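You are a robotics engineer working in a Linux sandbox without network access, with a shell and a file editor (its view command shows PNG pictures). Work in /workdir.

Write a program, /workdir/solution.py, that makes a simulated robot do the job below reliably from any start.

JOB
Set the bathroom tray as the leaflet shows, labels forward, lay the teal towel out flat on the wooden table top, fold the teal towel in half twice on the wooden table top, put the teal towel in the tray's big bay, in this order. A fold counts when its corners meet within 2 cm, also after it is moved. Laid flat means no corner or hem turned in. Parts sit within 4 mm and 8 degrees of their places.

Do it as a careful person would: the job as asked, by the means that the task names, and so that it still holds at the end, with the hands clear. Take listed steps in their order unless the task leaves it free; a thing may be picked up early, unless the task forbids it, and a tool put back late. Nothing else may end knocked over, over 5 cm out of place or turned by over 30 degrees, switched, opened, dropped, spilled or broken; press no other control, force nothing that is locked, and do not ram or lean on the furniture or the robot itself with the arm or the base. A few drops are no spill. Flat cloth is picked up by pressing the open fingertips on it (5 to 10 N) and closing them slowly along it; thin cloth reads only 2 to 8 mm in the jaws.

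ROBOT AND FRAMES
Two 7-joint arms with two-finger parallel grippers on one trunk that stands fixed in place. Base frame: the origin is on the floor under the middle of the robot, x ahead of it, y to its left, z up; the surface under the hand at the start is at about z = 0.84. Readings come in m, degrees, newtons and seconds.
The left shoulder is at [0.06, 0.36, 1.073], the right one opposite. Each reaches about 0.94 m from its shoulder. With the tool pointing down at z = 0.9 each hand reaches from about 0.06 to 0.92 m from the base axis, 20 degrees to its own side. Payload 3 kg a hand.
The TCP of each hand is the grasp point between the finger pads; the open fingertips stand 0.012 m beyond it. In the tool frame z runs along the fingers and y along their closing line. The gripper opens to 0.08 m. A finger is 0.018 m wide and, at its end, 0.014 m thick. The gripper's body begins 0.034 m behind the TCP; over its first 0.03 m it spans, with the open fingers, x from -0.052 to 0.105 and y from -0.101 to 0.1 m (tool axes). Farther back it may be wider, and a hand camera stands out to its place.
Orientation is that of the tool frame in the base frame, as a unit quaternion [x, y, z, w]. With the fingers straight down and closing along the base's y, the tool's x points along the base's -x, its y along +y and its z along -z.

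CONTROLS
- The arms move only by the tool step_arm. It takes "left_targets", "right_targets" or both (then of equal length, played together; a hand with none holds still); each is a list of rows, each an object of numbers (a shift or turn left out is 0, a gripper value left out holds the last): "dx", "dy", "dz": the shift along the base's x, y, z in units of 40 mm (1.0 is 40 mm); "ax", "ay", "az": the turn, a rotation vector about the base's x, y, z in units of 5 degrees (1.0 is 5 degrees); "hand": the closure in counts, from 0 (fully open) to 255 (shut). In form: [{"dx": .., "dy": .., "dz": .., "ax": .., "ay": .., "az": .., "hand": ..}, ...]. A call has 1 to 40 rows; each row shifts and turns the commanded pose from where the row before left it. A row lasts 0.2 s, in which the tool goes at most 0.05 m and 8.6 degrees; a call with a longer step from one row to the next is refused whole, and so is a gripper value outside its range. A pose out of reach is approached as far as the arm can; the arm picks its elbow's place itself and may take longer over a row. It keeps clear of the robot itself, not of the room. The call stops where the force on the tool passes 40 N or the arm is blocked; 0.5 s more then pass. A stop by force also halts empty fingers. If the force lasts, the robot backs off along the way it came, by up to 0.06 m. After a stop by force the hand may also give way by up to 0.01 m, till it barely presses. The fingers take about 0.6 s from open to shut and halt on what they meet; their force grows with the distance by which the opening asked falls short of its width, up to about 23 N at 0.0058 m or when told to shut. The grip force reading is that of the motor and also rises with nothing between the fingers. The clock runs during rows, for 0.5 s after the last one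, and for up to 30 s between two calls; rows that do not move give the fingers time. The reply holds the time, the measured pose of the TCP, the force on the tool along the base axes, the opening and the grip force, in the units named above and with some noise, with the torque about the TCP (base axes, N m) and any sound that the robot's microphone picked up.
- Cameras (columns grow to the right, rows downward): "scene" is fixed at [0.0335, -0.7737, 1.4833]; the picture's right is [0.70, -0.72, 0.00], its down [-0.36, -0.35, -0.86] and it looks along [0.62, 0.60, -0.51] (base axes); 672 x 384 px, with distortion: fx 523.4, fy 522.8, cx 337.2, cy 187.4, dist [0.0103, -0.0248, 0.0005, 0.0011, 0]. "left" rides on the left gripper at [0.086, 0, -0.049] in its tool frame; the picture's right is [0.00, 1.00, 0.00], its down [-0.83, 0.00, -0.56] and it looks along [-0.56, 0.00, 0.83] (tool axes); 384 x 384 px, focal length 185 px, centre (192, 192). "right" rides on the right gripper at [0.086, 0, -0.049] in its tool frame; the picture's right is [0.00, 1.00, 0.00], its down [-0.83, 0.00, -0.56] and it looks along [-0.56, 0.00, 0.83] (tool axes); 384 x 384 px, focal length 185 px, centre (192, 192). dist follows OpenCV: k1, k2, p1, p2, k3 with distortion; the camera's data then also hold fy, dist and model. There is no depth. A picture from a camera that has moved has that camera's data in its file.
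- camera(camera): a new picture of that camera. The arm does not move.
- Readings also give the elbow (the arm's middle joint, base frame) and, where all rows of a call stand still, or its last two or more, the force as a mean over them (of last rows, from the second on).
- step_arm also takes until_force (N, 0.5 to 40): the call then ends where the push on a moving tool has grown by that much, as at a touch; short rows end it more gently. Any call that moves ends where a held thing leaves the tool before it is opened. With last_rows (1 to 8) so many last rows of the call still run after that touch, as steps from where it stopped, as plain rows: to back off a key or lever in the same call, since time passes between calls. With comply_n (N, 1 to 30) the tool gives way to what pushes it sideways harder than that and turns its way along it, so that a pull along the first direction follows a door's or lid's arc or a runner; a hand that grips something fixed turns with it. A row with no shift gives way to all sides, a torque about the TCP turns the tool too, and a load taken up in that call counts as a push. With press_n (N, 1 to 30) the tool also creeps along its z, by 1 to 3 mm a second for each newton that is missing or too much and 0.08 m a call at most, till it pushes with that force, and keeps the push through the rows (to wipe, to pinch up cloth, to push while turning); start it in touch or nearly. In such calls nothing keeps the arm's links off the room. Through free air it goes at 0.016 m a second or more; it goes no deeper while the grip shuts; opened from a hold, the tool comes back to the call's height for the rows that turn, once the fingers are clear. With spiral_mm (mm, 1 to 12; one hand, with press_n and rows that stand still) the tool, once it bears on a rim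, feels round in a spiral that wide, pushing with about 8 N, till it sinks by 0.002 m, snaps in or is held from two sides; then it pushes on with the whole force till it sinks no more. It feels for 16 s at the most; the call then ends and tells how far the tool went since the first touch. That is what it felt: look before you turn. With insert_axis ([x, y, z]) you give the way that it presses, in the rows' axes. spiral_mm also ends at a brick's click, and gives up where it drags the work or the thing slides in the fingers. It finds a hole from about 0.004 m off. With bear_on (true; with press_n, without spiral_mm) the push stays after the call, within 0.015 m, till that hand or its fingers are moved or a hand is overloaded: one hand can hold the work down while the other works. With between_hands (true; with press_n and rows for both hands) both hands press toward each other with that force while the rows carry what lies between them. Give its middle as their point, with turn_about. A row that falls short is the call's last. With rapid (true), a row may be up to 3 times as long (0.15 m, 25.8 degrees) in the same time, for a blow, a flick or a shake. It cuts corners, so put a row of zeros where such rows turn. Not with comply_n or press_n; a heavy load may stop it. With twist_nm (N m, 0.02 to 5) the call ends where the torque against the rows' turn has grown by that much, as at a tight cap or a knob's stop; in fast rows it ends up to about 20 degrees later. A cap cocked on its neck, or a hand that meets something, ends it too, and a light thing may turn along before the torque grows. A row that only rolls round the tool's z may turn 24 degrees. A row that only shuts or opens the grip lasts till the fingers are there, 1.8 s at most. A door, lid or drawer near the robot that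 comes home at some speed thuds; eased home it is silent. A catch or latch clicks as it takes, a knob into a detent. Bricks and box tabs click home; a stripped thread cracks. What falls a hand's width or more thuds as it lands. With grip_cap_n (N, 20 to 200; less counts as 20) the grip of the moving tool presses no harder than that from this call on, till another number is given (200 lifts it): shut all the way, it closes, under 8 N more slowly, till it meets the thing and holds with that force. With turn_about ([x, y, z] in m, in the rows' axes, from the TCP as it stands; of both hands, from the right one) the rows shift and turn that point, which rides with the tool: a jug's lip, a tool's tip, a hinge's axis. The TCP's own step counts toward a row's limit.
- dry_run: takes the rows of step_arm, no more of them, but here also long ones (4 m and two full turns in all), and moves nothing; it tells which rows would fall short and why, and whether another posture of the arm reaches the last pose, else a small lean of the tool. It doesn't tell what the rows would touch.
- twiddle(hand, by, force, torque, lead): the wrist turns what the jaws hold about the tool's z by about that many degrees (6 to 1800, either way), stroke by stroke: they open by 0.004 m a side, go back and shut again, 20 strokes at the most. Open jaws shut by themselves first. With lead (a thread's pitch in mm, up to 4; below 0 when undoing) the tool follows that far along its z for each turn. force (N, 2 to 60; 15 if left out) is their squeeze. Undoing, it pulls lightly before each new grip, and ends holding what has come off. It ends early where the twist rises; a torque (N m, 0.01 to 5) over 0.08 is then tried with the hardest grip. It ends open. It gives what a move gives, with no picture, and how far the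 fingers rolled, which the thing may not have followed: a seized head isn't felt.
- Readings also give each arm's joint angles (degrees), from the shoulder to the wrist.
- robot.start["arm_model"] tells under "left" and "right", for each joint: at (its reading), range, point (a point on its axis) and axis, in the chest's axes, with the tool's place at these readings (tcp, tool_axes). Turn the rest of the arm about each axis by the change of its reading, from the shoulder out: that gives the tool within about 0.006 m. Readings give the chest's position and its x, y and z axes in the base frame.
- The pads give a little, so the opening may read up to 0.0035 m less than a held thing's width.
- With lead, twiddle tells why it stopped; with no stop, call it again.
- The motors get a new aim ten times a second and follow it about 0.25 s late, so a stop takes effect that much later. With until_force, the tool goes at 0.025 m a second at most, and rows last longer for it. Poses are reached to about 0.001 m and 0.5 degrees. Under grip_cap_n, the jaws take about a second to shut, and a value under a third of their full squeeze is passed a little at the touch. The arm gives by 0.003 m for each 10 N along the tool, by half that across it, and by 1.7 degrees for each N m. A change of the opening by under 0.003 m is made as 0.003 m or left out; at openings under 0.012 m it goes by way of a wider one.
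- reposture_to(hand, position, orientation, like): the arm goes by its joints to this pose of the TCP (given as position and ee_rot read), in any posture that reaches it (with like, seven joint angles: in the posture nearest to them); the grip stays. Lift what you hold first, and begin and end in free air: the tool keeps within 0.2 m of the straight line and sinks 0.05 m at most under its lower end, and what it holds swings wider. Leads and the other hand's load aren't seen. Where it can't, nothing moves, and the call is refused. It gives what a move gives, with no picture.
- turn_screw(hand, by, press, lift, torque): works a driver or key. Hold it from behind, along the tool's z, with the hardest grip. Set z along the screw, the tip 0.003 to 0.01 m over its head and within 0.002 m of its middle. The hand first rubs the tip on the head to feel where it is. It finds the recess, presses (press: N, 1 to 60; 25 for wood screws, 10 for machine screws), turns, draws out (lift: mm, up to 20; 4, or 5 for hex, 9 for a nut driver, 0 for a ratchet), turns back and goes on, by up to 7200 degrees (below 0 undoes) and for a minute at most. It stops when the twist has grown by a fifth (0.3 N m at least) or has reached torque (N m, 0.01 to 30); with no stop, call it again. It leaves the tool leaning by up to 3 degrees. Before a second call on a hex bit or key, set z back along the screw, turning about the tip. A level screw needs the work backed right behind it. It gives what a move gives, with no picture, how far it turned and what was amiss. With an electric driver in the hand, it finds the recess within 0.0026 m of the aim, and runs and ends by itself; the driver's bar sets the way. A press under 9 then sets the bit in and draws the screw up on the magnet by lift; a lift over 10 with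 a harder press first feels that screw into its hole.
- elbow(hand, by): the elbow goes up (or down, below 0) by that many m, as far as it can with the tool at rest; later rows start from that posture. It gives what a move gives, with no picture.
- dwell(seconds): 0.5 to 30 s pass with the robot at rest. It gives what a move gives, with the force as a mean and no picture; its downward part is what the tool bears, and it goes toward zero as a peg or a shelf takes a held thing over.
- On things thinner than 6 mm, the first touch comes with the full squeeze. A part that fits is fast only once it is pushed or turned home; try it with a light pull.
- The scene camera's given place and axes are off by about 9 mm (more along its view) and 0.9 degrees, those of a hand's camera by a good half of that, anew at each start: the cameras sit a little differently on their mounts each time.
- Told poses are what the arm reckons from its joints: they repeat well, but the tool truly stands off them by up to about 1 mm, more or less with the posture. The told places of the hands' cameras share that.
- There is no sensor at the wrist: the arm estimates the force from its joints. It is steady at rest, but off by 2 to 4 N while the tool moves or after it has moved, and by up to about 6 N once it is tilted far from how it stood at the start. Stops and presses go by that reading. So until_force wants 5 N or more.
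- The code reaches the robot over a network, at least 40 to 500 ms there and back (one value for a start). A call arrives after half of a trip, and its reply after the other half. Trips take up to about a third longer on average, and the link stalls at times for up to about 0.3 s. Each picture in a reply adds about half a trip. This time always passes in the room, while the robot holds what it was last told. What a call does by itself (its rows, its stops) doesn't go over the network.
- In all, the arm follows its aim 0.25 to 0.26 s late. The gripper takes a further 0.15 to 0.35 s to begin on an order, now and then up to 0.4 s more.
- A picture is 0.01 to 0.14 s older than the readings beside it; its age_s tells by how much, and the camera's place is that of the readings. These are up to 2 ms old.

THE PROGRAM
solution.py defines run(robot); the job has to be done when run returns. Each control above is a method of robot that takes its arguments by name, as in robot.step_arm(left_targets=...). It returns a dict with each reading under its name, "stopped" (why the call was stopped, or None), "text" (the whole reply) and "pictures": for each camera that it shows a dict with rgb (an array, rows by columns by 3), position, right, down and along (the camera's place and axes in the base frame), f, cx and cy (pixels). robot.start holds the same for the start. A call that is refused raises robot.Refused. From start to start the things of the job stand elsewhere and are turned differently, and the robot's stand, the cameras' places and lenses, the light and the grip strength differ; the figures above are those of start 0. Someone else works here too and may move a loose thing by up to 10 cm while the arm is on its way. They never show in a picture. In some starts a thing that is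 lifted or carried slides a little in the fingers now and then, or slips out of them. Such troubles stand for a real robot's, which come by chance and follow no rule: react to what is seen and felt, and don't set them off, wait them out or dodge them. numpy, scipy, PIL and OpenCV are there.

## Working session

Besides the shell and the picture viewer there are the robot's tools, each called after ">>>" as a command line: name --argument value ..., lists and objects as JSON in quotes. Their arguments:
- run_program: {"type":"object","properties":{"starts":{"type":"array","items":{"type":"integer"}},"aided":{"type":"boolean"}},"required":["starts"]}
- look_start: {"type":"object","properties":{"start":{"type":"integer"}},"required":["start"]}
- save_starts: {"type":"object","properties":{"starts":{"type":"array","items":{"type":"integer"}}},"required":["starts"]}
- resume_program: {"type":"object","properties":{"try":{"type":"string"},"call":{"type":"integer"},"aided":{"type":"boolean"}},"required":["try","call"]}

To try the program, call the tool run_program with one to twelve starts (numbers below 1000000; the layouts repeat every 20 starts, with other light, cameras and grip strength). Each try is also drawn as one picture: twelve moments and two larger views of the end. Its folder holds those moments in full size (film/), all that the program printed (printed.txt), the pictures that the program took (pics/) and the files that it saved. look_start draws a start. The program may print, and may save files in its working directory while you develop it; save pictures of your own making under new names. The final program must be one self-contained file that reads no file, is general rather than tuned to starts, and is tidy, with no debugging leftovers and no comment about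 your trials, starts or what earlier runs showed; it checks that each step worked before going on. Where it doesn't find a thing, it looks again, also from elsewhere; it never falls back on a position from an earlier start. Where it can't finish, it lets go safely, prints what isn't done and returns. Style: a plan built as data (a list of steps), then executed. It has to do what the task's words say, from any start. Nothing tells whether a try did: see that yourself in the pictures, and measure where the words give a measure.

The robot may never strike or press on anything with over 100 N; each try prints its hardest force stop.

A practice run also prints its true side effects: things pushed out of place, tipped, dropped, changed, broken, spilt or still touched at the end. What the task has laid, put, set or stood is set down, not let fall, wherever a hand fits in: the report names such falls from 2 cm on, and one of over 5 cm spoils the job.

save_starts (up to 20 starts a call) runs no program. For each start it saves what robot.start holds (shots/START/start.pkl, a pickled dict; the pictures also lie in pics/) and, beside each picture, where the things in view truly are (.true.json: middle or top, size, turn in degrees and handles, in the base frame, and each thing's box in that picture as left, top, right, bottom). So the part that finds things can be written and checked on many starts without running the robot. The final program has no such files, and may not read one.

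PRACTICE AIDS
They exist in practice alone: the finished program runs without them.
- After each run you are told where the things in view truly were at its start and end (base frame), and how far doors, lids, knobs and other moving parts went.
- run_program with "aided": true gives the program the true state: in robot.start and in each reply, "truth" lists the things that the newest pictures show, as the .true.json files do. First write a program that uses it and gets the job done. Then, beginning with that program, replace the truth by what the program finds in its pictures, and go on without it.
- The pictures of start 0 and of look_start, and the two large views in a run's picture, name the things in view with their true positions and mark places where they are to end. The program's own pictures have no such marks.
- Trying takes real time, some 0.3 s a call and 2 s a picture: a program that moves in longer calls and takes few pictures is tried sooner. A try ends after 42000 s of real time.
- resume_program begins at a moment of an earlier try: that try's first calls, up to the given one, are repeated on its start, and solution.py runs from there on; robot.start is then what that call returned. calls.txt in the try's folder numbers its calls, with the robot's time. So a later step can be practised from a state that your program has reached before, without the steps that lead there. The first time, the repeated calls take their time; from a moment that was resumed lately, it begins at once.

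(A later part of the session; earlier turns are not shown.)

>>> run_program --starts '[1001,1004,1007,1010,1013,1019,1040,1045,1049,1051,1054,1056]' --aided true

```text
start 1001: the program ran to its end; ended at 716 s after 331 calls; force stops 0; side effects: none; picture: runs/057_start1001/film.png
truly, at the start (base frame, m): shampoo refill middle [0.514, -0.16, 0.888], turned 31.0 degrees; shower gel refill middle [0.523, 0.019, 0.894], turned 11.0 degrees; body lotion refill middle [0.541, -0.073, 0.894], turned 133.0 degrees; tooth mug middle [0.456, 0.024, 0.887], turned 69.0 degrees; china soap dish middle [0.455, -0.082, 0.856], turned -10.0 degrees; lemon soap middle [0.367, -0.005, 0.856], turned -102.0 degrees; mug cover middle [0.365, -0.09, 0.854], turned -90.0 degrees; teal towel middle [0.461, -0.387, 0.86], its own corners [[0.541, -0.298, 0.843], [0.467, -0.372, 0.843], [0.289, -0.352, 0.843], [0.469, -0.549, 0.843]], 35% lying open; wooden table top top [0.695, -0.4, 0.84], turned -90.0 degrees; tray's big bay top [0.455, -0.036, 0.846], turned -90.0 degrees; wooden bathroom tray middle [0.455, 0.01, 0.855], turned -90.0 degrees; stud press lever middle [0.806, -0.04, 1.162], turned to -0.0 degrees (shut 0.0, open 38.0); press stud middle [0.73, -0.025, 0.842], turned 90.0 degrees; film sleeve middle [0.6, -0.7, 0.84], its own corners [[0.66, -0.78, 0.84], [0.66, -0.62, 0.84], [0.54, -0.62, 0.84], [0.54, -0.78, 0.84]], 100% lying open; face towel middle [0.72, 0.28, 1.039], its own corners [[0.852, 0.214, 1.037], [0.851, 0.219, 1.042], [0.59, 0.22, 1.043], [0.591, 0.216, 1.037]], 52% lying open; laundry scale pan middle [0.72, 0.28, 1.035], slid to 0.0003 (shut 0.0, open 0.03)
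truly, at the end (base frame, m): shampoo refill middle [0.567, 0.108, 0.894], turned -89.0 degrees; shower gel refill middle [0.522, 0.109, 0.894], turned -91.0 degrees; body lotion refill middle [0.48, 0.109, 0.894], turned -90.0 degrees; tooth mug middle [0.427, 0.107, 0.887], turned 82.0 degrees; china soap dish middle [0.352, 0.108, 0.872], turned 90.0 degrees; lemon soap middle [0.352, 0.109, 0.883], turned -90.0 degrees; mug cover middle [0.427, 0.107, 0.923], turned -45.0 degrees; teal towel middle [0.456, -0.039, 0.857], its own corners [[0.556, 0.026, 0.854], [0.557, 0.015, 0.849], [0.551, 0.024, 0.868], [0.565, 0.025, 0.859]], 26% lying open; wooden table top top [0.695, -0.4, 0.84], turned -90.0 degrees; tray's big bay top [0.456, -0.036, 0.846], turned -90.0 degrees; small cream tub middle [0.422, 0.501, 0.902], turned -90.0 degrees; yellow t-shirt middle [0.418, 0.307, 0.89], its own corners (two of the hem, then the upper outer ends) [[0.41, 0.387, 0.858], [0.421, 0.315, 0.857], [0.32, 0.258, 0.857], [0.494, 0.362, 0.857]], the middle of its top edge [0.394, 0.22, 0.864], 20% lying open; small blue tub middle [0.409, 0.311, 0.894], turned -90.0 degrees
truly, parts that move: stud press lever turns from 0 (shut) to 38 (open) degrees: -0 at the start, -0 to -0 on the way, -0 at the end; laundry scale pan slides from 0 (shut) to 30 (open) mm: 0.3 at the start, 0.1 to 0.3 on the way, 0.1 at the end; stud press ram slides from 0 (shut) to 46 (open) mm: -0 at the start, -0 to -0 on the way, -0 at the end; spray bottle trigger turns from 0 (shut) to 20 (open) degrees: -0 at the start, -0 to -0 on the way, -0 at the end; bag sealer arm turns from 0 (shut) to 24 (open) degrees: -0 at the start, -0 to -0 on the way, -0 at the end

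start 1004: the program ran to its end; ended at 506 s after 250 calls; force stops 0; side effects: none; picture: runs/057_start1004/film.png
truly, at the start (base frame, m): shampoo refill middle [0.59, -0.095, 0.894], turned -60.0 degrees; shower gel refill middle [0.561, -0.161, 0.888], turned -128.0 degrees; body lotion refill middle [0.59, -0.038, 0.894], turned -70.0 degrees; tooth mug middle [0.5, 0.01, 0.887], turned -90.0 degrees; china soap dish middle [0.505, -0.082, 0.856], turned -10.0 degrees; lemon soap middle [0.439, -0.19, 0.85], turned -150.0 degrees; mug cover middle [0.412, -0.024, 0.854], turned -82.0 degrees; teal towel middle [0.511, -0.387, 0.86], its own corners [[0.591, -0.298, 0.843], [0.517, -0.372, 0.843], [0.339, -0.352, 0.843], [0.519, -0.549, 0.843]], 35% lying open; wooden table top top [0.745, -0.4, 0.84], turned -90.0 degrees; tray's big bay top [0.505, -0.036, 0.846], turned -90.0 degrees; wooden bathroom tray middle [0.505, 0.01, 0.855], turned -90.0 degrees; press stud middle [0.78, -0.025, 0.842], turned 90.0 degrees; press stud middle [0.78, -0.06, 0.842], turned 90.0 degrees; yellow t-shirt middle [0.468, 0.307, 0.89], its own corners (two of the hem, then the upper outer ends) [[0.46, 0.387, 0.858], [0.471, 0.315, 0.857], [0.37, 0.258, 0.857], [0.544, 0.362, 0.857]], the middle of its top edge [0.444, 0.219, 0.864], 20% lying open; press stud middle [0.78, -0.095, 0.842], turned 90.0 degrees; press stud middle [0.78, -0.13, 0.842], turned 90.0 degrees
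truly, at the end (base frame, m): shampoo refill middle [0.615, 0.108, 0.894], turned -90.0 degrees; shower gel refill middle [0.573, 0.108, 0.894], turned -93.0 degrees; body lotion refill middle [0.531, 0.107, 0.894], turned -86.0 degrees; tooth mug middle [0.476, 0.107, 0.887], turned -45.0 degrees; china soap dish middle [0.401, 0.109, 0.872], turned 90.0 degrees; lemon soap middle [0.4, 0.107, 0.883], turned -90.0 degrees; mug cover middle [0.476, 0.107, 0.923], turned -82.0 degrees; teal towel middle [0.513, -0.036, 0.857], its own corners [[0.615, 0.029, 0.854], [0.612, 0.025, 0.849], [0.607, 0.028, 0.866], [0.623, 0.027, 0.859]], 26% lying open; wooden table top top [0.745, -0.4, 0.84], turned -90.0 degrees; tray's big bay top [0.505, -0.036, 0.846], turned -90.0 degrees; small cream tub middle [0.472, 0.501, 0.902], turned -90.0 degrees; yellow t-shirt middle [0.468, 0.307, 0.89], its own corners (two of the hem, then the upper outer ends) [[0.46, 0.387, 0.858], [0.471, 0.315, 0.857], [0.37, 0.258, 0.857], [0.544, 0.362, 0.857]], the middle of its top edge [0.444, 0.219, 0.864], 20% lying open; small blue tub middle [0.459, 0.311, 0.894], turned -90.0 degrees
truly, parts that move: laundry scale pan slides from 0 (shut) to 30 (open) mm: 0.3 at the start, 0.3 to 0.3 on the way, 0.3 at the end; stud press ram slides from 0 (shut) to 46 (open) mm: -0 at the start, -0 to -0 on the way, -0 at the end; spray bottle trigger turns from 0 (shut) to 20 (open) degrees: -0 at the start, -0 to -0 on the way, -0 at the end

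start 1007: the program ran to its end; ended at 519 s after 241 calls; force stops 0; side effects: none; picture: runs/057_start1007/film.png
truly, at the start (base frame, m): shampoo refill middle [0.629, -0.134, 0.894], turned -60.0 degrees; shower gel refill middle [0.645, -0.051, 0.894], turned 66.0 degrees; body lotion refill middle [0.516, -0.208, 0.888], turned -154.0 degrees; tooth mug middle [0.55, -0.04, 0.887], turned -90.0 degrees; china soap dish middle [0.555, -0.132, 0.856], turned -10.0 degrees; lemon soap middle [0.467, -0.055, 0.856], turned -102.0 degrees; mug cover middle [0.465, -0.14, 0.854], turned -90.0 degrees; teal towel middle [0.561, -0.437, 0.86], its own corners [[0.641, -0.348, 0.843], [0.567, -0.422, 0.843], [0.389, -0.402, 0.843], [0.569, -0.599, 0.843]], 35% lying open; wooden table top top [0.795, -0.45, 0.84], turned -90.0 degrees; tray's big bay top [0.555, -0.086, 0.846], turned -90.0 degrees; wooden bathroom tray middle [0.555, -0.04, 0.855], turned -90.0 degrees; face towel middle [0.82, 0.23, 1.039], its own corners [[0.952, 0.163, 1.037], [0.951, 0.168, 1.042], [0.69, 0.17, 1.043], [0.691, 0.166, 1.037]], 52% lying open; laundry scale pan middle [0.82, 0.23, 1.035], slid to 0.0003 (shut 0.0, open 0.03); stud press lever middle [0.906, -0.09, 1.162], turned to -0.0 degrees (shut 0.0, open 38.0); press stud middle [0.83, -0.075, 0.842], turned 90.0 degrees; laundry scale middle [0.816, 0.23, 0.915], turned -90.0 degrees
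truly, at the end (base frame, m): shampoo refill middle [0.666, 0.058, 0.894], turned -92.0 degrees; shower gel refill middle [0.624, 0.058, 0.894], turned -90.0 degrees; body lotion refill middle [0.582, 0.058, 0.894], turned -89.0 degrees; tooth mug middle [0.527, 0.058, 0.887], turned -105.0 degrees; china soap dish middle [0.453, 0.058, 0.872], turned 90.0 degrees; lemon soap middle [0.451, 0.06, 0.883], turned -90.0 degrees; mug cover middle [0.527, 0.059, 0.923], turned -90.0 degrees; teal towel middle [0.555, -0.089, 0.858], its own corners [[0.661, -0.024, 0.855], [0.658, -0.03, 0.849], [0.655, -0.029, 0.866], [0.655, -0.024, 0.86]], 26% lying open; wooden table top top [0.795, -0.45, 0.84], turned -90.0 degrees; tray's big bay top [0.556, -0.086, 0.846], turned -90.0 degrees; small cream tub middle [0.522, 0.451, 0.902], turned -90.0 degrees; yellow t-shirt middle [0.518, 0.257, 0.89], its own corners (two of the hem, then the upper outer ends) [[0.51, 0.337, 0.858], [0.521, 0.265, 0.857], [0.42, 0.208, 0.857], [0.594, 0.312, 0.857]], the middle of its top edge [0.494, 0.169, 0.864], 20% lying open; small blue tub middle [0.509, 0.261, 0.894], turned -90.0 degrees
truly, parts that move: laundry scale pan slides from 0 (shut) to 30 (open) mm: 0.3 at the start, 0.3 to 0.3 on the way, 0.3 at the end; stud press lever turns from 0 (shut) to 38 (open) degrees: -0 at the start, -0 to -0 on the way, -0 at the end; stud press ram slides from 0 (shut) to 46 (open) mm: -0 at the start, -0 to -0 on the way, -0 at the end; spray bottle trigger turns from 0 (shut) to 20 (open) degrees: -0 at the start, -0 to -0 on the way, -0 at the end; bag sealer arm turns from 0 (shut) to 24 (open) degrees: -0 at the start, -0 to -0 on the way, -0 at the end

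start 1010: the program ran to its end; ended at 438 s after 249 calls; force stops 1, the hardest at 40 N; side effects: none; picture: runs/057_start1010/film.png
truly, at the start (base frame, m): shampoo refill middle [0.49, -0.007, 0.888], turned 51.0 degrees; shower gel refill middle [0.591, 0.19, 0.894], turned -13.0 degrees; body lotion refill middle [0.583, 0.044, 0.894], turned 118.0 degrees; tooth mug middle [0.515, 0.175, 0.887], turned -179.0 degrees; china soap dish middle [0.505, 0.068, 0.856], turned -10.0 degrees; lemon soap middle [0.409, -0.043, 0.85], turned -155.0 degrees; mug cover middle [0.415, 0.06, 0.854], turned -90.0 degrees; teal towel middle [0.511, -0.237, 0.86], its own corners [[0.591, -0.148, 0.843], [0.517, -0.222, 0.843], [0.339, -0.202, 0.843], [0.519, -0.399, 0.843]], 35% lying open; wooden table top top [0.745, -0.25, 0.84], turned -90.0 degrees; tray's big bay top [0.505, 0.114, 0.846], turned -90.0 degrees; wooden bathroom tray middle [0.505, 0.16, 0.855], turned -90.0 degrees; stud press lever middle [0.856, 0.11, 1.162], turned to -0.0 degrees (shut 0.0, open 38.0); press stud middle [0.78, 0.125, 0.842], turned 90.0 degrees; press stud middle [0.78, 0.09, 0.842], turned 90.0 degrees; press stud middle [0.78, 0.055, 0.842], turned 90.0 degrees; press stud middle [0.78, 0.02, 0.842], turned 90.0 degrees
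truly, at the end (base frame, m): shampoo refill middle [0.614, 0.26, 0.894], turned -90.0 degrees; shower gel refill middle [0.574, 0.26, 0.894], turned -90.0 degrees; body lotion refill middle [0.532, 0.259, 0.894], turned -90.0 degrees; tooth mug middle [0.478, 0.257, 0.887], turned -133.0 degrees; china soap dish middle [0.401, 0.259, 0.872], turned 90.0 degrees; lemon soap middle [0.401, 0.258, 0.883], turned -90.0 degrees; mug cover middle [0.478, 0.258, 0.923], turned -89.0 degrees; teal towel middle [0.51, 0.114, 0.858], its own corners [[0.617, 0.176, 0.854], [0.618, 0.171, 0.849], [0.611, 0.17, 0.868], [0.613, 0.177, 0.86]], 25% lying open; wooden table top top [0.745, -0.25, 0.84], turned -90.0 degrees; tray's big bay top [0.505, 0.114, 0.846], turned -90.0 degrees; yellow t-shirt middle [0.468, 0.457, 0.89], its own corners (two of the hem, then the upper outer ends) [[0.46, 0.537, 0.858], [0.471, 0.466, 0.857], [0.37, 0.408, 0.857], [0.544, 0.512, 0.857]], the middle of its top edge [0.444, 0.37, 0.864], 20% lying open; small blue tub middle [0.459, 0.461, 0.894], turned -90.0 degrees; small cream tub middle [0.472, 0.651, 0.902], turned -90.0 degrees
truly, parts that move: stud press lever turns from 0 (shut) to 38 (open) degrees: -0 at the start, -0 to -0 on the way, -0 at the end; laundry scale pan slides from 0 (shut) to 30 (open) mm: 0.3 at the start, 0.3 to 0.3 on the way, 0.3 at the end; stud press ram slides from 0 (shut) to 46 (open) mm: -0 at the start, -0 to -0 on the way, -0 at the end; bag sealer arm turns from 0 (shut) to 24 (open) degrees: -0 at the start, -0 to -0 on the way, -0 at the end

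start 1013: the program ran to its end; ended at 578 s after 261 calls; force stops 0; side effects: none; picture: runs/057_start1013/film.png
truly, at the start (base frame, m): shampoo refill middle [0.556, -0.111, 0.888], turned -138.0 degrees; shower gel refill middle [0.59, 0.07, 0.894], turned -125.0 degrees; body lotion refill middle [0.59, 0.012, 0.894], turned -70.0 degrees; tooth mug middle [0.484, 0.075, 0.887], turned -172.0 degrees; china soap dish middle [0.47, -0.036, 0.856], turned 173.0 degrees; lemon soap middle [0.399, 0.001, 0.856], turned -88.0 degrees; mug cover middle [0.392, -0.146, 0.848], turned 15.0 degrees; teal towel middle [0.511, -0.337, 0.86], its own corners [[0.591, -0.248, 0.843], [0.517, -0.322, 0.843], [0.339, -0.302, 0.843], [0.519, -0.499, 0.843]], 35% lying open; wooden table top top [0.745, -0.35, 0.84], turned -90.0 degrees; tray's big bay top [0.505, 0.014, 0.846], turned -90.0 degrees; small cream tub middle [0.472, 0.551, 0.902], turned -90.0 degrees; yellow t-shirt middle [0.468, 0.357, 0.89], its own corners (two of the hem, then the upper outer ends) [[0.46, 0.437, 0.858], [0.471, 0.365, 0.857], [0.37, 0.308, 0.857], [0.544, 0.412, 0.857]], the middle of its top edge [0.444, 0.269, 0.864], 20% lying open; small blue tub middle [0.459, 0.361, 0.894], turned -90.0 degrees; face towel middle [0.77, 0.33, 1.039], its own corners [[0.902, 0.263, 1.037], [0.901, 0.268, 1.042], [0.64, 0.27, 1.043], [0.641, 0.266, 1.037]], 52% lying open; laundry scale pan middle [0.77, 0.33, 1.035], slid to 0.0003 (shut 0.0, open 0.03); laundry scale middle [0.766, 0.33, 0.915], turned -90.0 degrees
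truly, at the end (base frame, m): shampoo refill middle [0.616, 0.159, 0.894], turned -90.0 degrees; shower gel refill middle [0.574, 0.158, 0.894], turned -90.0 degrees; body lotion refill middle [0.53, 0.158, 0.894], turned -91.0 degrees; tooth mug middle [0.478, 0.158, 0.887], turned -126.0 degrees; china soap dish middle [0.402, 0.158, 0.872], turned -90.0 degrees; lemon soap middle [0.402, 0.158, 0.883], turned -90.0 degrees; mug cover middle [0.477, 0.159, 0.923], turned 30.0 degrees; teal towel middle [0.522, 0.013, 0.858], its own corners [[0.633, 0.068, 0.854], [0.633, 0.059, 0.849], [0.615, 0.072, 0.867], [0.633, 0.067, 0.86]], 26% lying open; wooden table top top [0.745, -0.35, 0.84], turned -90.0 degrees; tray's big bay top [0.505, 0.014, 0.846], turned -90.0 degrees; small cream tub middle [0.472, 0.551, 0.902], turned -90.0 degrees; yellow t-shirt middle [0.468, 0.357, 0.89], its own corners (two of the hem, then the upper outer ends) [[0.46, 0.437, 0.858], [0.471, 0.365, 0.857], [0.37, 0.308, 0.857], [0.544, 0.412, 0.857]], the middle of its top edge [0.444, 0.269, 0.864], 20% lying open; small blue tub middle [0.459, 0.361, 0.894], turned -90.0 degrees
truly, parts that move: laundry scale pan slides from 0 (shut) to 30 (open) mm: 0.3 at the start, 0.3 to 0.3 on the way, 0.3 at the end; stud press ram slides from 0 (shut) to 46 (open) mm: -0 at the start, -0 to -0 on the way, -0 at the end; spray bottle trigger turns from 0 (shut) to 20 (open) degrees: -0 at the start, -0 to -0 on the way, -0 at the end; bag sealer arm turns from 0 (shut) to 24 (open) degrees: -0 at the start, -0 to -0 on the way, -0 at the end

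start 1019: the program ran to its end; ended at 541 s after 292 calls; force stops 0; side effects: none; picture: runs/057_start1019/film.png
truly, at the start (base frame, m): shampoo refill middle [0.64, 0.005, 0.894], turned -60.0 degrees; shower gel refill middle [0.526, -0.06, 0.888], turned 121.0 degrees; body lotion refill middle [0.64, 0.062, 0.894], turned -70.0 degrees; tooth mug middle [0.556, 0.118, 0.887], turned 92.0 degrees; china soap dish middle [0.555, 0.018, 0.856], turned -10.0 degrees; lemon soap middle [0.467, 0.095, 0.856], turned -102.0 degrees; mug cover middle [0.465, 0.01, 0.854], turned -90.0 degrees; teal towel middle [0.561, -0.287, 0.86], its own corners [[0.641, -0.198, 0.843], [0.567, -0.272, 0.843], [0.389, -0.252, 0.843], [0.569, -0.449, 0.843]], 35% lying open; wooden table top top [0.795, -0.3, 0.84], turned -90.0 degrees; tray's big bay top [0.555, 0.064, 0.846], turned -90.0 degrees; small cream tub middle [0.522, 0.601, 0.902], turned -90.0 degrees; yellow t-shirt middle [0.518, 0.407, 0.89], its own corners (two of the hem, then the upper outer ends) [[0.51, 0.487, 0.858], [0.521, 0.415, 0.857], [0.42, 0.358, 0.857], [0.594, 0.462, 0.857]], the middle of its top edge [0.494, 0.319, 0.864], 20% lying open; small blue tub middle [0.509, 0.411, 0.894], turned -90.0 degrees; face towel middle [0.82, 0.38, 1.039], its own corners [[0.952, 0.313, 1.037], [0.951, 0.318, 1.042], [0.69, 0.32, 1.043], [0.691, 0.316, 1.037]], 52% lying open; laundry scale pan middle [0.82, 0.38, 1.035], slid to 0.0003 (shut 0.0, open 0.03)
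truly, at the end (base frame, m): shampoo refill middle [0.666, 0.208, 0.894], turned -91.0 degrees; shower gel refill middle [0.623, 0.208, 0.894], turned -92.0 degrees; body lotion refill middle [0.582, 0.208, 0.894], turned -92.0 degrees; teal towel middle [0.552, 0.06, 0.857], its own corners [[0.662, 0.118, 0.854], [0.657, 0.109, 0.849], [0.651, 0.12, 0.868], [0.66, 0.117, 0.86]], 26% lying open; wooden table top top [0.795, -0.3, 0.84], turned -90.0 degrees; tray's big bay top [0.555, 0.064, 0.846], turned -90.0 degrees; yellow t-shirt middle [0.518, 0.407, 0.89], its own corners (two of the hem, then the upper outer ends) [[0.51, 0.487, 0.858], [0.521, 0.415, 0.857], [0.42, 0.358, 0.857], [0.594, 0.462, 0.857]], the middle of its top edge [0.494, 0.319, 0.864], 20% lying open; small blue tub middle [0.509, 0.411, 0.894], turned -90.0 degrees
truly, parts that move: laundry scale pan slides from 0 (shut) to 30 (open) mm: 0.3 at the start, 0.3 to 0.3 on the way, 0.3 at the end; stud press lever turns from 0 (shut) to 38 (open) degrees: -0 at the start, -0 to -0 on the way, -0 at the end; stud press ram slides from 0 (shut) to 46 (open) mm: -0 at the start, -0 to -0 on the way, -0 at the end; spray bottle trigger turns from 0 (shut) to 20 (open) degrees: -0 at the start, -0 to -0 on the way, -0 at the end

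start 1040: the program ran to its end; ended at 519 s after 289 calls; force stops 0; side effects: none; picture: runs/057_start1040/film.png
truly, at the start (base frame, m): shampoo refill middle [0.64, 0.005, 0.894], turned -60.0 degrees; shower gel refill middle [0.64, 0.12, 0.894], turned -125.0 degrees; body lotion refill middle [0.64, 0.062, 0.894], turned -70.0 degrees; tooth mug middle [0.55, 0.11, 0.887], turned -90.0 degrees; china soap dish middle [0.555, 0.018, 0.856], turned -10.0 degrees; lemon soap middle [0.467, 0.095, 0.856], turned -102.0 degrees; mug cover middle [0.465, 0.01, 0.854], turned -90.0 degrees; teal towel middle [0.561, -0.287, 0.86], its own corners [[0.641, -0.198, 0.843], [0.567, -0.272, 0.843], [0.389, -0.252, 0.843], [0.569, -0.449, 0.843]], 35% lying open; wooden table top top [0.795, -0.3, 0.84], turned -90.0 degrees; tray's big bay top [0.555, 0.064, 0.846], turned -90.0 degrees; wooden bathroom tray middle [0.555, 0.11, 0.855], turned -90.0 degrees; stud press lever middle [0.906, 0.06, 1.162], turned to -0.0 degrees (shut 0.0, open 38.0); yellow t-shirt middle [0.518, 0.407, 0.89], its own corners (two of the hem, then the upper outer ends) [[0.51, 0.487, 0.858], [0.521, 0.416, 0.857], [0.42, 0.358, 0.857], [0.594, 0.462, 0.857]], the middle of its top edge [0.494, 0.32, 0.864], 20% lying open; small blue tub middle [0.509, 0.411, 0.894], turned -90.0 degrees; face towel middle [0.82, 0.38, 1.039], its own corners [[0.952, 0.314, 1.037], [0.951, 0.319, 1.042], [0.69, 0.32, 1.043], [0.691, 0.316, 1.037]], 52% lying open; laundry scale pan middle [0.82, 0.38, 1.035], slid to 0.0003 (shut 0.0, open 0.03)
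truly, at the end (base frame, m): shampoo refill middle [0.664, 0.208, 0.894], turned -90.0 degrees; shower gel refill middle [0.623, 0.209, 0.894], turned -91.0 degrees; body lotion refill middle [0.58, 0.207, 0.894], turned -89.0 degrees; tooth mug middle [0.527, 0.208, 0.887], turned -45.0 degrees; china soap dish middle [0.451, 0.209, 0.872], turned 90.0 degrees; lemon soap middle [0.45, 0.209, 0.883], turned -90.0 degrees; mug cover middle [0.526, 0.208, 0.923], turned -90.0 degrees; teal towel middle [0.546, 0.065, 0.858], its own corners [[0.652, 0.122, 0.855], [0.651, 0.123, 0.849], [0.644, 0.129, 0.865], [0.65, 0.128, 0.859]], 26% lying open; wooden table top top [0.795, -0.3, 0.84], turned -90.0 degrees; tray's big bay top [0.555, 0.064, 0.846], turned -90.0 degrees; yellow t-shirt middle [0.518, 0.407, 0.89], its own corners (two of the hem, then the upper outer ends) [[0.51, 0.487, 0.858], [0.521, 0.416, 0.857], [0.42, 0.358, 0.857], [0.594, 0.462, 0.857]], the middle of its top edge [0.494, 0.32, 0.864], 20% lying open; small blue tub middle [0.509, 0.411, 0.894], turned -90.0 degrees
truly, parts that move: stud press lever turns from 0 (shut) to 38 (open) degrees: -0 at the start, -0 to -0 on the way, -0 at the end; laundry scale pan slides from 0 (shut) to 30 (open) mm: 0.3 at the start, 0.3 to 0.3 on the way, 0.3 at the end; stud press ram slides from 0 (shut) to 46 (open) mm: -0 at the start, -0 to -0 on the way, -0 at the end; bag sealer arm turns from 0 (shut) to 24 (open) degrees: -0 at the start, -0 to -0 on the way, -0 at the end

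start 1045: the program ran to its end; ended at 445 s after 236 calls; force stops 0; side effects: none; picture: runs/057_start1045/film.png
truly, at the start (base frame, m): shampoo refill middle [0.59, -0.045, 0.894], turned -60.0 degrees; shower gel refill middle [0.505, -0.112, 0.888], turned 104.0 degrees; body lotion refill middle [0.59, 0.012, 0.894], turned -70.0 degrees; tooth mug middle [0.541, 0.08, 0.887], turned -167.0 degrees; china soap dish middle [0.505, -0.032, 0.856], turned -10.0 degrees; lemon soap middle [0.417, 0.045, 0.856], turned -102.0 degrees; mug cover middle [0.415, -0.04, 0.854], turned -90.0 degrees; teal towel middle [0.511, -0.337, 0.86], its own corners [[0.591, -0.248, 0.843], [0.517, -0.322, 0.843], [0.339, -0.302, 0.843], [0.519, -0.499, 0.843]], 35% lying open; wooden table top top [0.745, -0.35, 0.84], turned -90.0 degrees; tray's big bay top [0.505, 0.014, 0.846], turned -90.0 degrees; film sleeve middle [0.65, -0.65, 0.84], its own corners [[0.71, -0.73, 0.84], [0.71, -0.57, 0.84], [0.59, -0.57, 0.84], [0.59, -0.73, 0.84]], 100% lying open; wooden bathroom tray middle [0.505, 0.06, 0.855], turned -90.0 degrees; bathroom tray leaflet middle [0.845, -0.475, 0.973], turned -90.0 degrees
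truly, at the end (base frame, m): shampoo refill middle [0.614, 0.159, 0.894], turned -90.0 degrees; shower gel refill middle [0.574, 0.159, 0.894], turned -90.0 degrees; body lotion refill middle [0.53, 0.158, 0.894], turned -89.0 degrees; tooth mug middle [0.477, 0.159, 0.887], turned -122.0 degrees; china soap dish middle [0.402, 0.159, 0.872], turned 90.0 degrees; lemon soap middle [0.402, 0.158, 0.883], turned -90.0 degrees; mug cover middle [0.478, 0.159, 0.923], turned -45.0 degrees; teal towel middle [0.518, 0.018, 0.858], its own corners [[0.63, 0.067, 0.855], [0.627, 0.067, 0.849], [0.61, 0.072, 0.88], [0.628, 0.067, 0.868]], 25% lying open; wooden table top top [0.745, -0.35, 0.84], turned -90.0 degrees; tray's big bay top [0.505, 0.014, 0.846], turned -90.0 degrees; small cream tub middle [0.472, 0.551, 0.902], turned -90.0 degrees; yellow t-shirt middle [0.468, 0.357, 0.89], its own corners (two of the hem, then the upper outer ends) [[0.46, 0.437, 0.858], [0.471, 0.365, 0.857], [0.37, 0.308, 0.857], [0.544, 0.412, 0.857]], the middle of its top edge [0.444, 0.269, 0.864], 20% lying open; small blue tub middle [0.459, 0.361, 0.894], turned -90.0 degrees
truly, parts that move: stud press lever turns from 0 (shut) to 38 (open) degrees: -0 at the start, -0 to -0 on the way, -0 at the end; laundry scale pan slides from 0 (shut) to 30 (open) mm: 0.3 at the start, 0.3 to 0.3 on the way, 0.3 at the end; stud press ram slides from 0 (shut) to 46 (open) mm: -0 at the start, -0 to -0 on the way, -0 at the end; spray bottle trigger turns from 0 (shut) to 20 (open) degrees: -0 at the start, -0 to -0 on the way, -0 at the end

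start 1049: the program ran to its end; ended at 703 s after 351 calls; force stops 0; side effects: none; picture: runs/057_start1049/film.png
truly, at the start (base frame, m): shampoo refill middle [0.64, -0.005, 0.894], turned 19.0 degrees; shower gel refill middle [0.596, 0.069, 0.894], turned -143.0 degrees; body lotion refill middle [0.632, -0.109, 0.888], turned -169.0 degrees; tooth mug middle [0.497, 0.069, 0.887], turned -76.0 degrees; china soap dish middle [0.555, -0.032, 0.856], turned -10.0 degrees; lemon soap middle [0.444, -0.14, 0.85], turned -18.0 degrees; mug cover middle [0.465, -0.04, 0.854], turned -90.0 degrees; teal towel middle [0.561, -0.337, 0.86], its own corners [[0.641, -0.248, 0.843], [0.567, -0.322, 0.843], [0.389, -0.302, 0.843], [0.569, -0.499, 0.843]], 35% lying open; wooden table top top [0.795, -0.35, 0.84], turned -90.0 degrees; tray's big bay top [0.555, 0.014, 0.846], turned -90.0 degrees; wooden bathroom tray middle [0.555, 0.06, 0.855], turned -90.0 degrees
truly, at the end (base frame, m): shampoo refill middle [0.664, 0.158, 0.894], turned -89.0 degrees; shower gel refill middle [0.623, 0.157, 0.894], turned -90.0 degrees; body lotion refill middle [0.582, 0.158, 0.894], turned -92.0 degrees; tooth mug middle [0.527, 0.157, 0.887], turned -30.0 degrees; china soap dish middle [0.451, 0.158, 0.872], turned 90.0 degrees; lemon soap middle [0.45, 0.157, 0.883], turned -90.0 degrees; mug cover middle [0.527, 0.157, 0.923], turned -45.0 degrees; teal towel middle [0.555, 0.017, 0.857], its own corners [[0.659, 0.078, 0.854], [0.652, 0.071, 0.849], [0.651, 0.078, 0.866], [0.664, 0.078, 0.859]], 27% lying open; wooden table top top [0.795, -0.35, 0.84], turned -90.0 degrees; tray's big bay top [0.555, 0.014, 0.846], turned -90.0 degrees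; small cream tub middle [0.522, 0.551, 0.902], turned -90.0 degrees; yellow t-shirt middle [0.518, 0.357, 0.89], its own corners (two of the hem, then the upper outer ends) [[0.51, 0.437, 0.858], [0.521, 0.366, 0.857], [0.42, 0.308, 0.857], [0.594, 0.412, 0.857]], the middle of its top edge [0.494, 0.27, 0.864], 20% lying open; small blue tub middle [0.509, 0.361, 0.894], turned -90.0 degrees
truly, parts that move: stud press lever turns from 0 (shut) to 38 (open) degrees: -0 at the start, -0 to -0 on the way, -0 at the end; laundry scale pan slides from 0 (shut) to 30 (open) mm: 0.3 at the start, 0.3 to 0.3 on the way, 0.3 at the end; stud press ram slides from 0 (shut) to 46 (open) mm: -0 at the start, -0 to -0 on the way, -0 at the end; spray bottle trigger turns from 0 (shut) to 20 (open) degrees: -0 at the start, -0 to -0 on the way, -0 at the end

start 1051: the program ran to its end; ended at 449 s after 252 calls; force stops 0; side effects: none; picture: runs/057_start1051/film.png
truly, at the start (base frame, m): shampoo refill middle [0.59, -0.095, 0.894], turned -60.0 degrees; shower gel refill middle [0.558, -0.161, 0.888], turned 135.0 degrees; body lotion refill middle [0.579, 0.028, 0.894], turned -69.0 degrees; tooth mug middle [0.491, 0.019, 0.887], turned 145.0 degrees; china soap dish middle [0.505, -0.082, 0.856], turned -10.0 degrees; lemon soap middle [0.414, -0.048, 0.856], turned -123.0 degrees; mug cover middle [0.401, -0.181, 0.848], turned -86.0 degrees; teal towel middle [0.511, -0.387, 0.86], its own corners [[0.591, -0.298, 0.843], [0.517, -0.372, 0.843], [0.339, -0.352, 0.843], [0.519, -0.549, 0.843]], 35% lying open; wooden table top top [0.745, -0.4, 0.84], turned -90.0 degrees; tray's big bay top [0.505, -0.036, 0.846], turned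 -90.0 degrees; wooden bathroom tray middle [0.505, 0.01, 0.855], turned -90.0 degrees; stud press lever middle [0.856, -0.04, 1.162], turned to -0.0 degrees (shut 0.0, open 38.0); press stud middle [0.78, -0.025, 0.842], turned 90.0 degrees; press stud middle [0.78, -0.06, 0.842], turned 90.0 degrees; yellow t-shirt middle [0.468, 0.307, 0.89], its own corners (two of the hem, then the upper outer ends) [[0.46, 0.387, 0.858], [0.471, 0.316, 0.857], [0.37, 0.258, 0.857], [0.544, 0.362, 0.857]], the middle of its top edge [0.444, 0.22, 0.864], 20% lying open; press stud middle [0.78, -0.095, 0.842], turned 90.0 degrees
truly, at the end (base frame, m): shampoo refill middle [0.615, 0.11, 0.894], turned -90.0 degrees; shower gel refill middle [0.573, 0.109, 0.894], turned -94.0 degrees; body lotion refill middle [0.531, 0.109, 0.894], turned -92.0 degrees; tooth mug middle [0.478, 0.108, 0.887], turned -171.0 degrees; china soap dish middle [0.402, 0.109, 0.872], turned 90.0 degrees; lemon soap middle [0.402, 0.108, 0.883], turned -90.0 degrees; mug cover middle [0.478, 0.108, 0.923], turned -56.0 degrees; teal towel middle [0.511, -0.032, 0.857], its own corners [[0.624, 0.024, 0.854], [0.614, 0.022, 0.849], [0.611, 0.027, 0.868], [0.621, 0.024, 0.86]], 27% lying open; wooden table top top [0.745, -0.4, 0.84], turned -90.0 degrees; tray's big bay top [0.505, -0.036, 0.846], turned -90.0 degrees; small cream tub middle [0.472, 0.501, 0.902], turned -90.0 degrees; yellow t-shirt middle [0.468, 0.307, 0.89], its own corners (two of the hem, then the upper outer ends) [[0.46, 0.387, 0.858], [0.471, 0.316, 0.857], [0.37, 0.258, 0.857], [0.544, 0.362, 0.857]], the middle of its top edge [0.444, 0.22, 0.864], 20% lying open; small blue tub middle [0.459, 0.311, 0.894], turned -90.0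 degrees
truly, parts that move: stud press lever turns from 0 (shut) to 38 (open) degrees: -0 at the start, -0 to -0 on the way, -0 at the end; laundry scale pan slides from 0 (shut) to 30 (open) mm: 0.3 at the start, 0.3 to 0.3 on the way, 0.3 at the end; stud press ram slides from 0 (shut) to 46 (open) mm: -0 at the start, -0 to -0 on the way, -0 at the end; spray bottle trigger turns from 0 (shut) to 20 (open) degrees: -0 at the start, -0 to -0 on the way, -0 at the end

start 1054: the program ran to its end; ended at 564 s after 240 calls; force stops 0; side effects: none; picture: runs/057_start1054/film.png
truly, at the start (base frame, m): shampoo refill middle [0.45, -0.059, 0.888], turned 149.0 degrees; shower gel refill middle [0.54, 0.145, 0.894], turned -111.0 degrees; body lotion refill middle [0.54, 0.062, 0.894], turned -70.0 degrees; tooth mug middle [0.45, 0.11, 0.887], turned -90.0 degrees; china soap dish middle [0.455, 0.018, 0.856], turned -10.0 degrees; lemon soap middle [0.356, 0.013, 0.856], turned 164.0 degrees; mug cover middle [0.36, -0.082, 0.848], turned -153.0 degrees; teal towel middle [0.461, -0.287, 0.86], its own corners [[0.541, -0.198, 0.843], [0.467, -0.272, 0.843], [0.289, -0.252, 0.843], [0.469, -0.449, 0.843]], 35% lying open; wooden table top top [0.695, -0.3, 0.84], turned -90.0 degrees; tray's big bay top [0.455, 0.064, 0.846], turned -90.0 degrees; film sleeve middle [0.6, -0.6, 0.84], its own corners [[0.66, -0.68, 0.84], [0.66, -0.52, 0.84], [0.54, -0.52, 0.84], [0.54, -0.68, 0.84]], 100% lying open; bathroom tray leaflet middle [0.795, -0.425, 0.973], turned -90.0 degrees; wooden bathroom tray middle [0.455, 0.11, 0.855], turned -90.0 degrees
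truly, at the end (base frame, m): tooth mug middle [0.426, 0.209, 0.887], turned -45.0 degrees; china soap dish middle [0.351, 0.208, 0.872], turned 91.0 degrees; lemon soap middle [0.35, 0.209, 0.883], turned 90.0 degrees; mug cover middle [0.427, 0.209, 0.923], turned -122.0 degrees; teal towel middle [0.456, 0.064, 0.857], its own corners [[0.566, 0.124, 0.851], [0.551, 0.123, 0.849], [0.554, 0.127, 0.871], [0.564, 0.127, 0.857]], 27% lying open; wooden table top top [0.695, -0.3, 0.84], turned -90.0 degrees; tray's big bay top [0.455, 0.064, 0.846], turned -90.0 degrees; yellow t-shirt middle [0.418, 0.407, 0.89], its own corners (two of the hem, then the upper outer ends) [[0.41, 0.487, 0.858], [0.421, 0.415, 0.857], [0.32, 0.358, 0.857], [0.494, 0.462, 0.857]], the middle of its top edge [0.394, 0.32, 0.864], 20% lying open; small cream tub middle [0.422, 0.601, 0.902], turned -90.0 degrees; small blue tub middle [0.409, 0.411, 0.894], turned -90.0 degrees; face towel middle [0.719, 0.38, 1.039], its own corners [[0.852, 0.314, 1.037], [0.851, 0.319, 1.043], [0.59, 0.32, 1.043], [0.591, 0.316, 1.037]], 52% lying open; laundry scale pan middle [0.72, 0.38, 1.035], slid to 0.0001 (shut 0.0, open 0.03); film sleeve middle [0.6, -0.6, 0.84], its own corners [[0.66, -0.68, 0.84], [0.66, -0.52, 0.84], [0.54, -0.52, 0.84], [0.54, -0.68, 0.84]], 100% lying open
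truly, parts that move: stud press lever turns from 0 (shut) to 38 (open) degrees: -0 at the start, -0 to -0 on the way, -0 at the end; stud press ram slides from 0 (shut) to 46 (open) mm: -0 at the start, -0 to -0 on the way, -0 at the end; laundry scale pan slides from 0 (shut) to 30 (open) mm: 0.3 at the start, 0.1 to 0.3 on the way, 0.1 at the end; spray bottle trigger turns from 0 (shut) to 20 (open) degrees: -0 at the start, -0 to -0 on the way, -0 at the end

start 1056: the program ran to its end; ended at 795 s after 373 calls; force stops 0; side effects: none; picture: runs/057_start1056/film.png
truly, at the start (base frame, m): shampoo refill middle [0.54, -0.145, 0.894], turned -60.0 degrees; shower gel refill middle [0.521, -0.028, 0.894], turned 88.0 degrees; body lotion refill middle [0.54, -0.088, 0.894], turned -70.0 degrees; tooth mug middle [0.45, -0.04, 0.887], turned -90.0 degrees; china soap dish middle [0.455, -0.132, 0.856], turned -10.0 degrees; lemon soap middle [0.367, -0.055, 0.856], turned -102.0 degrees; mug cover middle [0.365, -0.14, 0.854], turned -90.0 degrees; teal towel middle [0.461, -0.437, 0.86], its own corners [[0.541, -0.348, 0.843], [0.467, -0.422, 0.843], [0.289, -0.402, 0.843], [0.469, -0.599, 0.843]], 35% lying open; wooden table top top [0.695, -0.45, 0.84], turned -90.0 degrees; tray's big bay top [0.455, -0.086, 0.846], turned -90.0 degrees; wooden bathroom tray middle [0.455, -0.04, 0.855], turned -90.0 degrees; stud press lever middle [0.806, -0.09, 1.162], turned to -0.0 degrees (shut 0.0, open 38.0); face towel middle [0.72, 0.23, 1.039], its own corners [[0.852, 0.164, 1.037], [0.851, 0.169, 1.042], [0.59, 0.17, 1.043], [0.591, 0.166, 1.037]], 52% lying open; laundry scale pan middle [0.72, 0.23, 1.035], slid to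 0.0003 (shut 0.0, open 0.03); yellow t-shirt middle [0.418, 0.257, 0.89], its own corners (two of the hem, then the upper outer ends) [[0.41, 0.337, 0.858], [0.421, 0.265, 0.857], [0.32, 0.208, 0.857], [0.494, 0.312, 0.857]], the middle of its top edge [0.394, 0.17, 0.864], 20% lying open; small blue tub middle [0.409, 0.261, 0.894], turned -90.0 degrees
truly, at the end (base frame, m): shampoo refill middle [0.565, 0.057, 0.894], turned -92.0 degrees; shower gel refill middle [0.522, 0.056, 0.894], turned -90.0 degrees; body lotion refill middle [0.48, 0.057, 0.894], turned -89.0 degrees; tooth mug middle [0.426, 0.059, 0.887], turned -106.0 degrees; china soap dish middle [0.35, 0.059, 0.872], turned 90.0 degrees; lemon soap middle [0.35, 0.062, 0.883], turned -90.0 degrees; mug cover middle [0.426, 0.059, 0.923], turned -120.0 degrees; teal towel middle [0.514, -0.419, 0.846], its own corners [[0.524, -0.255, 0.843], [0.447, -0.193, 0.843], [0.35, -0.59, 0.843], [0.59, -0.652, 0.843]], 73% lying open; wooden table top top [0.695, -0.45, 0.84], turned -90.0 degrees; tray's big bay top [0.455, -0.086, 0.846], turned -90.0 degrees; small cream tub middle [0.422, 0.451, 0.902], turned -90.0 degrees; yellow t-shirt middle [0.418, 0.257, 0.89], its own corners (two of the hem, then the upper outer ends) [[0.41, 0.337, 0.858], [0.421, 0.265, 0.857], [0.32, 0.208, 0.857], [0.494, 0.312, 0.857]], the middle of its top edge [0.394, 0.17, 0.864], 20% lying open; small blue tub middle [0.409, 0.261, 0.894], turned -90.0 degrees
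truly, parts that move: stud press lever turns from 0 (shut) to 38 (open) degrees: -0 at the start, -0 to -0 on the way, -0 at the end; laundry scale pan slides from 0 (shut) to 30 (open) mm: 0.3 at the start, 0.3 to 0.3 on the way, 0.3 at the end; stud press ram slides from 0 (shut) to 46 (open) mm: -0 at the start, -0 to -0 on the way, -0 at the end; bag sealer arm turns from 0 (shut) to 24 (open) degrees: -0 at the start, -0 to -0 on the way, -0 at the end; spray bottle trigger turns from 0 (shut) to 20 (open) degrees: -0 at the start, -0 to -0 on the way, -0 at the end
```

```bash
cd /workdir; python3 dev/st.py 57; python3 dev/st1.py 57; for d in runs/057_start*; do echo "${d#runs/057_start}: $(grep -h '  tap' $d/log.txt | tr -d '\n') lays $(grep -c HANG_AND $d/log.txt) $(grep -hE '>> (setback|not done|the job)' $d/log.txt | cut -c4-120 | tr '\n' '|')"; done
```

```text
57:1001 FOLD 0.0109 0.0073 -2 |   8   2 | u  -4  -3 -18 v  13  12  13 z 26 max 22
57:1001 STOW 0.0133 0.0123 -1 |  | u  -1   8  -6 v  11  10   9 z 19 max 14
57:1004 FOLD 0.0085 0.0077 -4 |   8   1 | u  -4  -4 -19 v   5   3   5 z 24 max 19
57:1004 STOW 0.0163 0.0138 -4 |  | u   3  11  -5 v   4   2   3 z 17 max 16
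57:1007 FOLD 0.0084 0.0077 -2 |  17   4 | u -11 -14 -14 v  10   7   4 z 16 max 15
57:1007 STOW 0.014 0.0126 -8 |  | u   3  -3  -3 v   6   6   1 z 17 max  7
57:1010 FOLD 0.0088 0.0072 -1 |  10   6 | u  -9 -14 -25 v  12   9   8 z 18 max 26
57:1010 STOW 0.0124 0.012 -7 |  | u  -1  -5  -7 v   5   6  -1 z 19 max  8
57:1013 FOLD 0.0074 0.007 -3 |   9   3 | u -10  -2 -16 v  11   6   7 z 18 max 17
57:1013 STOW 0.0149 0.0125 -4 |  | u   0   0 -18 v   9   8  13 z 18 max 22
57:1019 FOLD 0.0129 0.0119 -2 |   7   3 | u  -6  -8 -19 v  12  11   9 z 22 max 21
57:1019 STOW 0.0155 0.0122 -3 |  | u   5   3  -6 v   9   8  11 z 19 max 12
57:1040 FOLD 0.0087 0.0069 -2 |  16   1 | u  -2  -8 -15 v   7  11  11 z 21 max 18
57:1040 STOW 0.0177 0.0135 -3 |  | u   1  -1  -7 v  -1   5   6 z 16 max 10
57:1045 FOLD 0.013 0.0081 -0 |  12   4 | u  -2 -10 -24 v  10   6   3 z 19 max 24
57:1045 STOW 0.0186 0.0133 -3 |  | u   3   1 -17 v   0   0   5 z 31 max 20
57:1049 FOLD 0.0078 0.007 -2 |  11   0 | u  -2  -6 -20 v   8   8  10 z 16 max 22
57:1049 STOW 0.0148 0.0137 -5 |  | u   7  12  -1 v   7   7   7 z 17 max 13
57:1051 FOLD 0.0126 0.0117 -1 |   7   1 | u   0  -2 -15 v  10   7   8 z 22 max 17
57:1051 STOW 0.015 0.0129 -4 |  | u  10   7  -3 v   2   2   5 z 19 max 13
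57:1054 FOLD 0.0116 0.0099 -3 |   8   0 | u  -3  -6 -23 v  10   9  11 z 25 max 25
57:1054 STOW 0.0172 0.0129 -2 |  | u  15  13   3 v   1   4   4 z 22 max 15
57:1001 flat n 411 f 412 l 293 r 296 seen n 409 f 414 z 3 3 3 3 | strip n 401 f 414 lead 8 -5 dx 2 11 z 13 17 mv [0 1] [-2 -1] lean [0, 0] [0, 0] 5.6/5.3
57:1004 flat n 410 f 412 l 295 r 295 seen n 407 f 412 z 3 3 3 5 | strip n 401 f 415 lead 8 -6 dx 1 4 z 13 16 mv [-2  2] [ 1 -1] lean [0, 0] [0, 0] 4.5/6.0
57:1007 flat n 416 f 407 l 291 r 294 seen n 415 f 406 z 3 3 10 3 | strip n 386 f 413 lead 17 -10 dx 4 10 z 13 18 mv [-15   5] [-1 -1] lean [0, 0] [0, 0] 6.6/6.3
57:1010 flat n 411 f 407 l 295 r 295 seen n 406 f 406 z 3 3 3 4 | strip n 391 f 411 lead 10 -10 dx 6 10 z 11 18 mv [-4  3] [ 0 -1] lean [0, 0] [0, 0] 6.0/5.6
57:1013 flat n 409 f 409 l 295 r 293 seen n 406 f 406 z 3 3 10 4 | strip n 393 f 413 lead 9 -11 dx 3 8 z 12 21 mv [-5  2] [ 0 -2] lean [0, 0] [0, 0] 6.7/4.3
57:1019 flat n 413 f 408 l 293 r 295 seen n 411 f 411 z 3 3 3 3 | strip n 396 f 409 lead 7 -6 dx 3 12 z 13 16 mv [-1  1] [0 0] lean [0, 0] [0, 0] 5.9/4.3
57:1040 flat n 410 f 410 l 295 r 298 seen n 411 f 409 z 3 3 3 3 | strip n 394 f 412 lead 16 -2 dx 1 6 z 16 12 mv [-3  1] [ 0 -1] lean [0, 0] [0, 0] 6.3/6.9
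57:1045 flat n 411 f 409 l 295 r 293 seen n 408 f 410 z 3 3 3 3 | strip n 398 f 412 lead 12 -2 dx 4 9 z 13 13 mv [-3  2] [ 1 -1] lean [0, 0] [0, 0] 4.9/4.6
57:1049 flat n 410 f 411 l 294 r 294 seen n 408 f 408 z 3 3 8 5 | strip n 399 f 413 lead 11 -3 dx 0 7 z 12 19 mv [-2  1] [-1 -1] lean [0, 0] [0, 0] 6.2/4.7
57:1051 flat n 411 f 411 l 294 r 298 seen n 409 f 413 z 3 3 3 4 | strip n 406 f 413 lead 7 0 dx 1 9 z 13 16 mv [0 1] [-2 -1] lean [0, 0] [0, 0] 5.7/6.0
57:1054 flat n 415 f 410 l 295 r 296 seen n 413 f 408 z 3 3 3 4 | strip n 401 f 413 lead 8 -4 dx 0 10 z 14 13 mv [-2  2] [-2 -1] lean [0, 0] [0, 0] 4.4/6.1
1001:   tap 0.4  tap 0.4 lays 1 setback: set the mug: stopped in row 5 (right hand): the held thing left the tool; the commanded pose is now the meas|setback: set the mug: the mug is not in the fingers|the job is done|
1004:   tap 0.0 lays 1 the job is done|
1007:   tap 0.6  tap 0.8 lays 1 the job is done|
1010:   tap 0.1  tap 0.7 lays 1 the job is done|
1013:   tap 0.8  tap 0.3  tap 0.2 lays 1 the job is done|
1019:   tap 0.3  tap 0.5 lays 1 setback: set the orange bottle: stopped in row 6 (left hand): the held thing left the tool; the commanded pose is now|setback: put the towel in the bay: the right hand does not hold the towel as it should|the job is done|
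1040:   tap -0.2  tap 0.3 lays 1 setback: set the orange bottle: stopped in row 4 (left hand): the held thing left the tool; the commanded pose is now|setback: set the orange bottle: stopped in row 4 (left hand): the held thing left the tool; the commanded pose is now|the job is done|
1045:   tap -0.2  tap 0.3 lays 1 the job is done|
1049:   tap -5.6  tap -5.4  tap -0.2  tap 0.2 lays 1 setback: set the pink bottle: stopped in row 5 (left hand): the held thing left the tool; the commanded pose is now t|setback: set the green bottle: the left hand has no free way|setback: set the green bottle: stopped in row 4 (left hand): the held thing left the tool; the commanded pose is now |the job is done|
1051:   tap 0.2 lays 1 the job is done|
1054:   tap 0.1 lays 1 the job is done|
1056:   tap 0.2  tap 0.4 lays 7 setback: set the soap dish: the soap dish has slid in the fingers|setback: set the soap dish: stopped in row 4 (right hand): the held thing left the tool; the commanded pose is now th|setback: lay the towel flat: stopped in row 15 (left hand): the arm was blocked (arm near the other arm); the command|setback: lay the towel flat: the left hand fell short of its goal|setback: lay the towel flat: stopped in row 11 (left hand): the held thing left the tool; the commanded pose is now t|setback: lay the towel flat: it did not come out right|not done: lay the towel flat, fold the towel once, fold the towel again, put the towel in the bay|
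```

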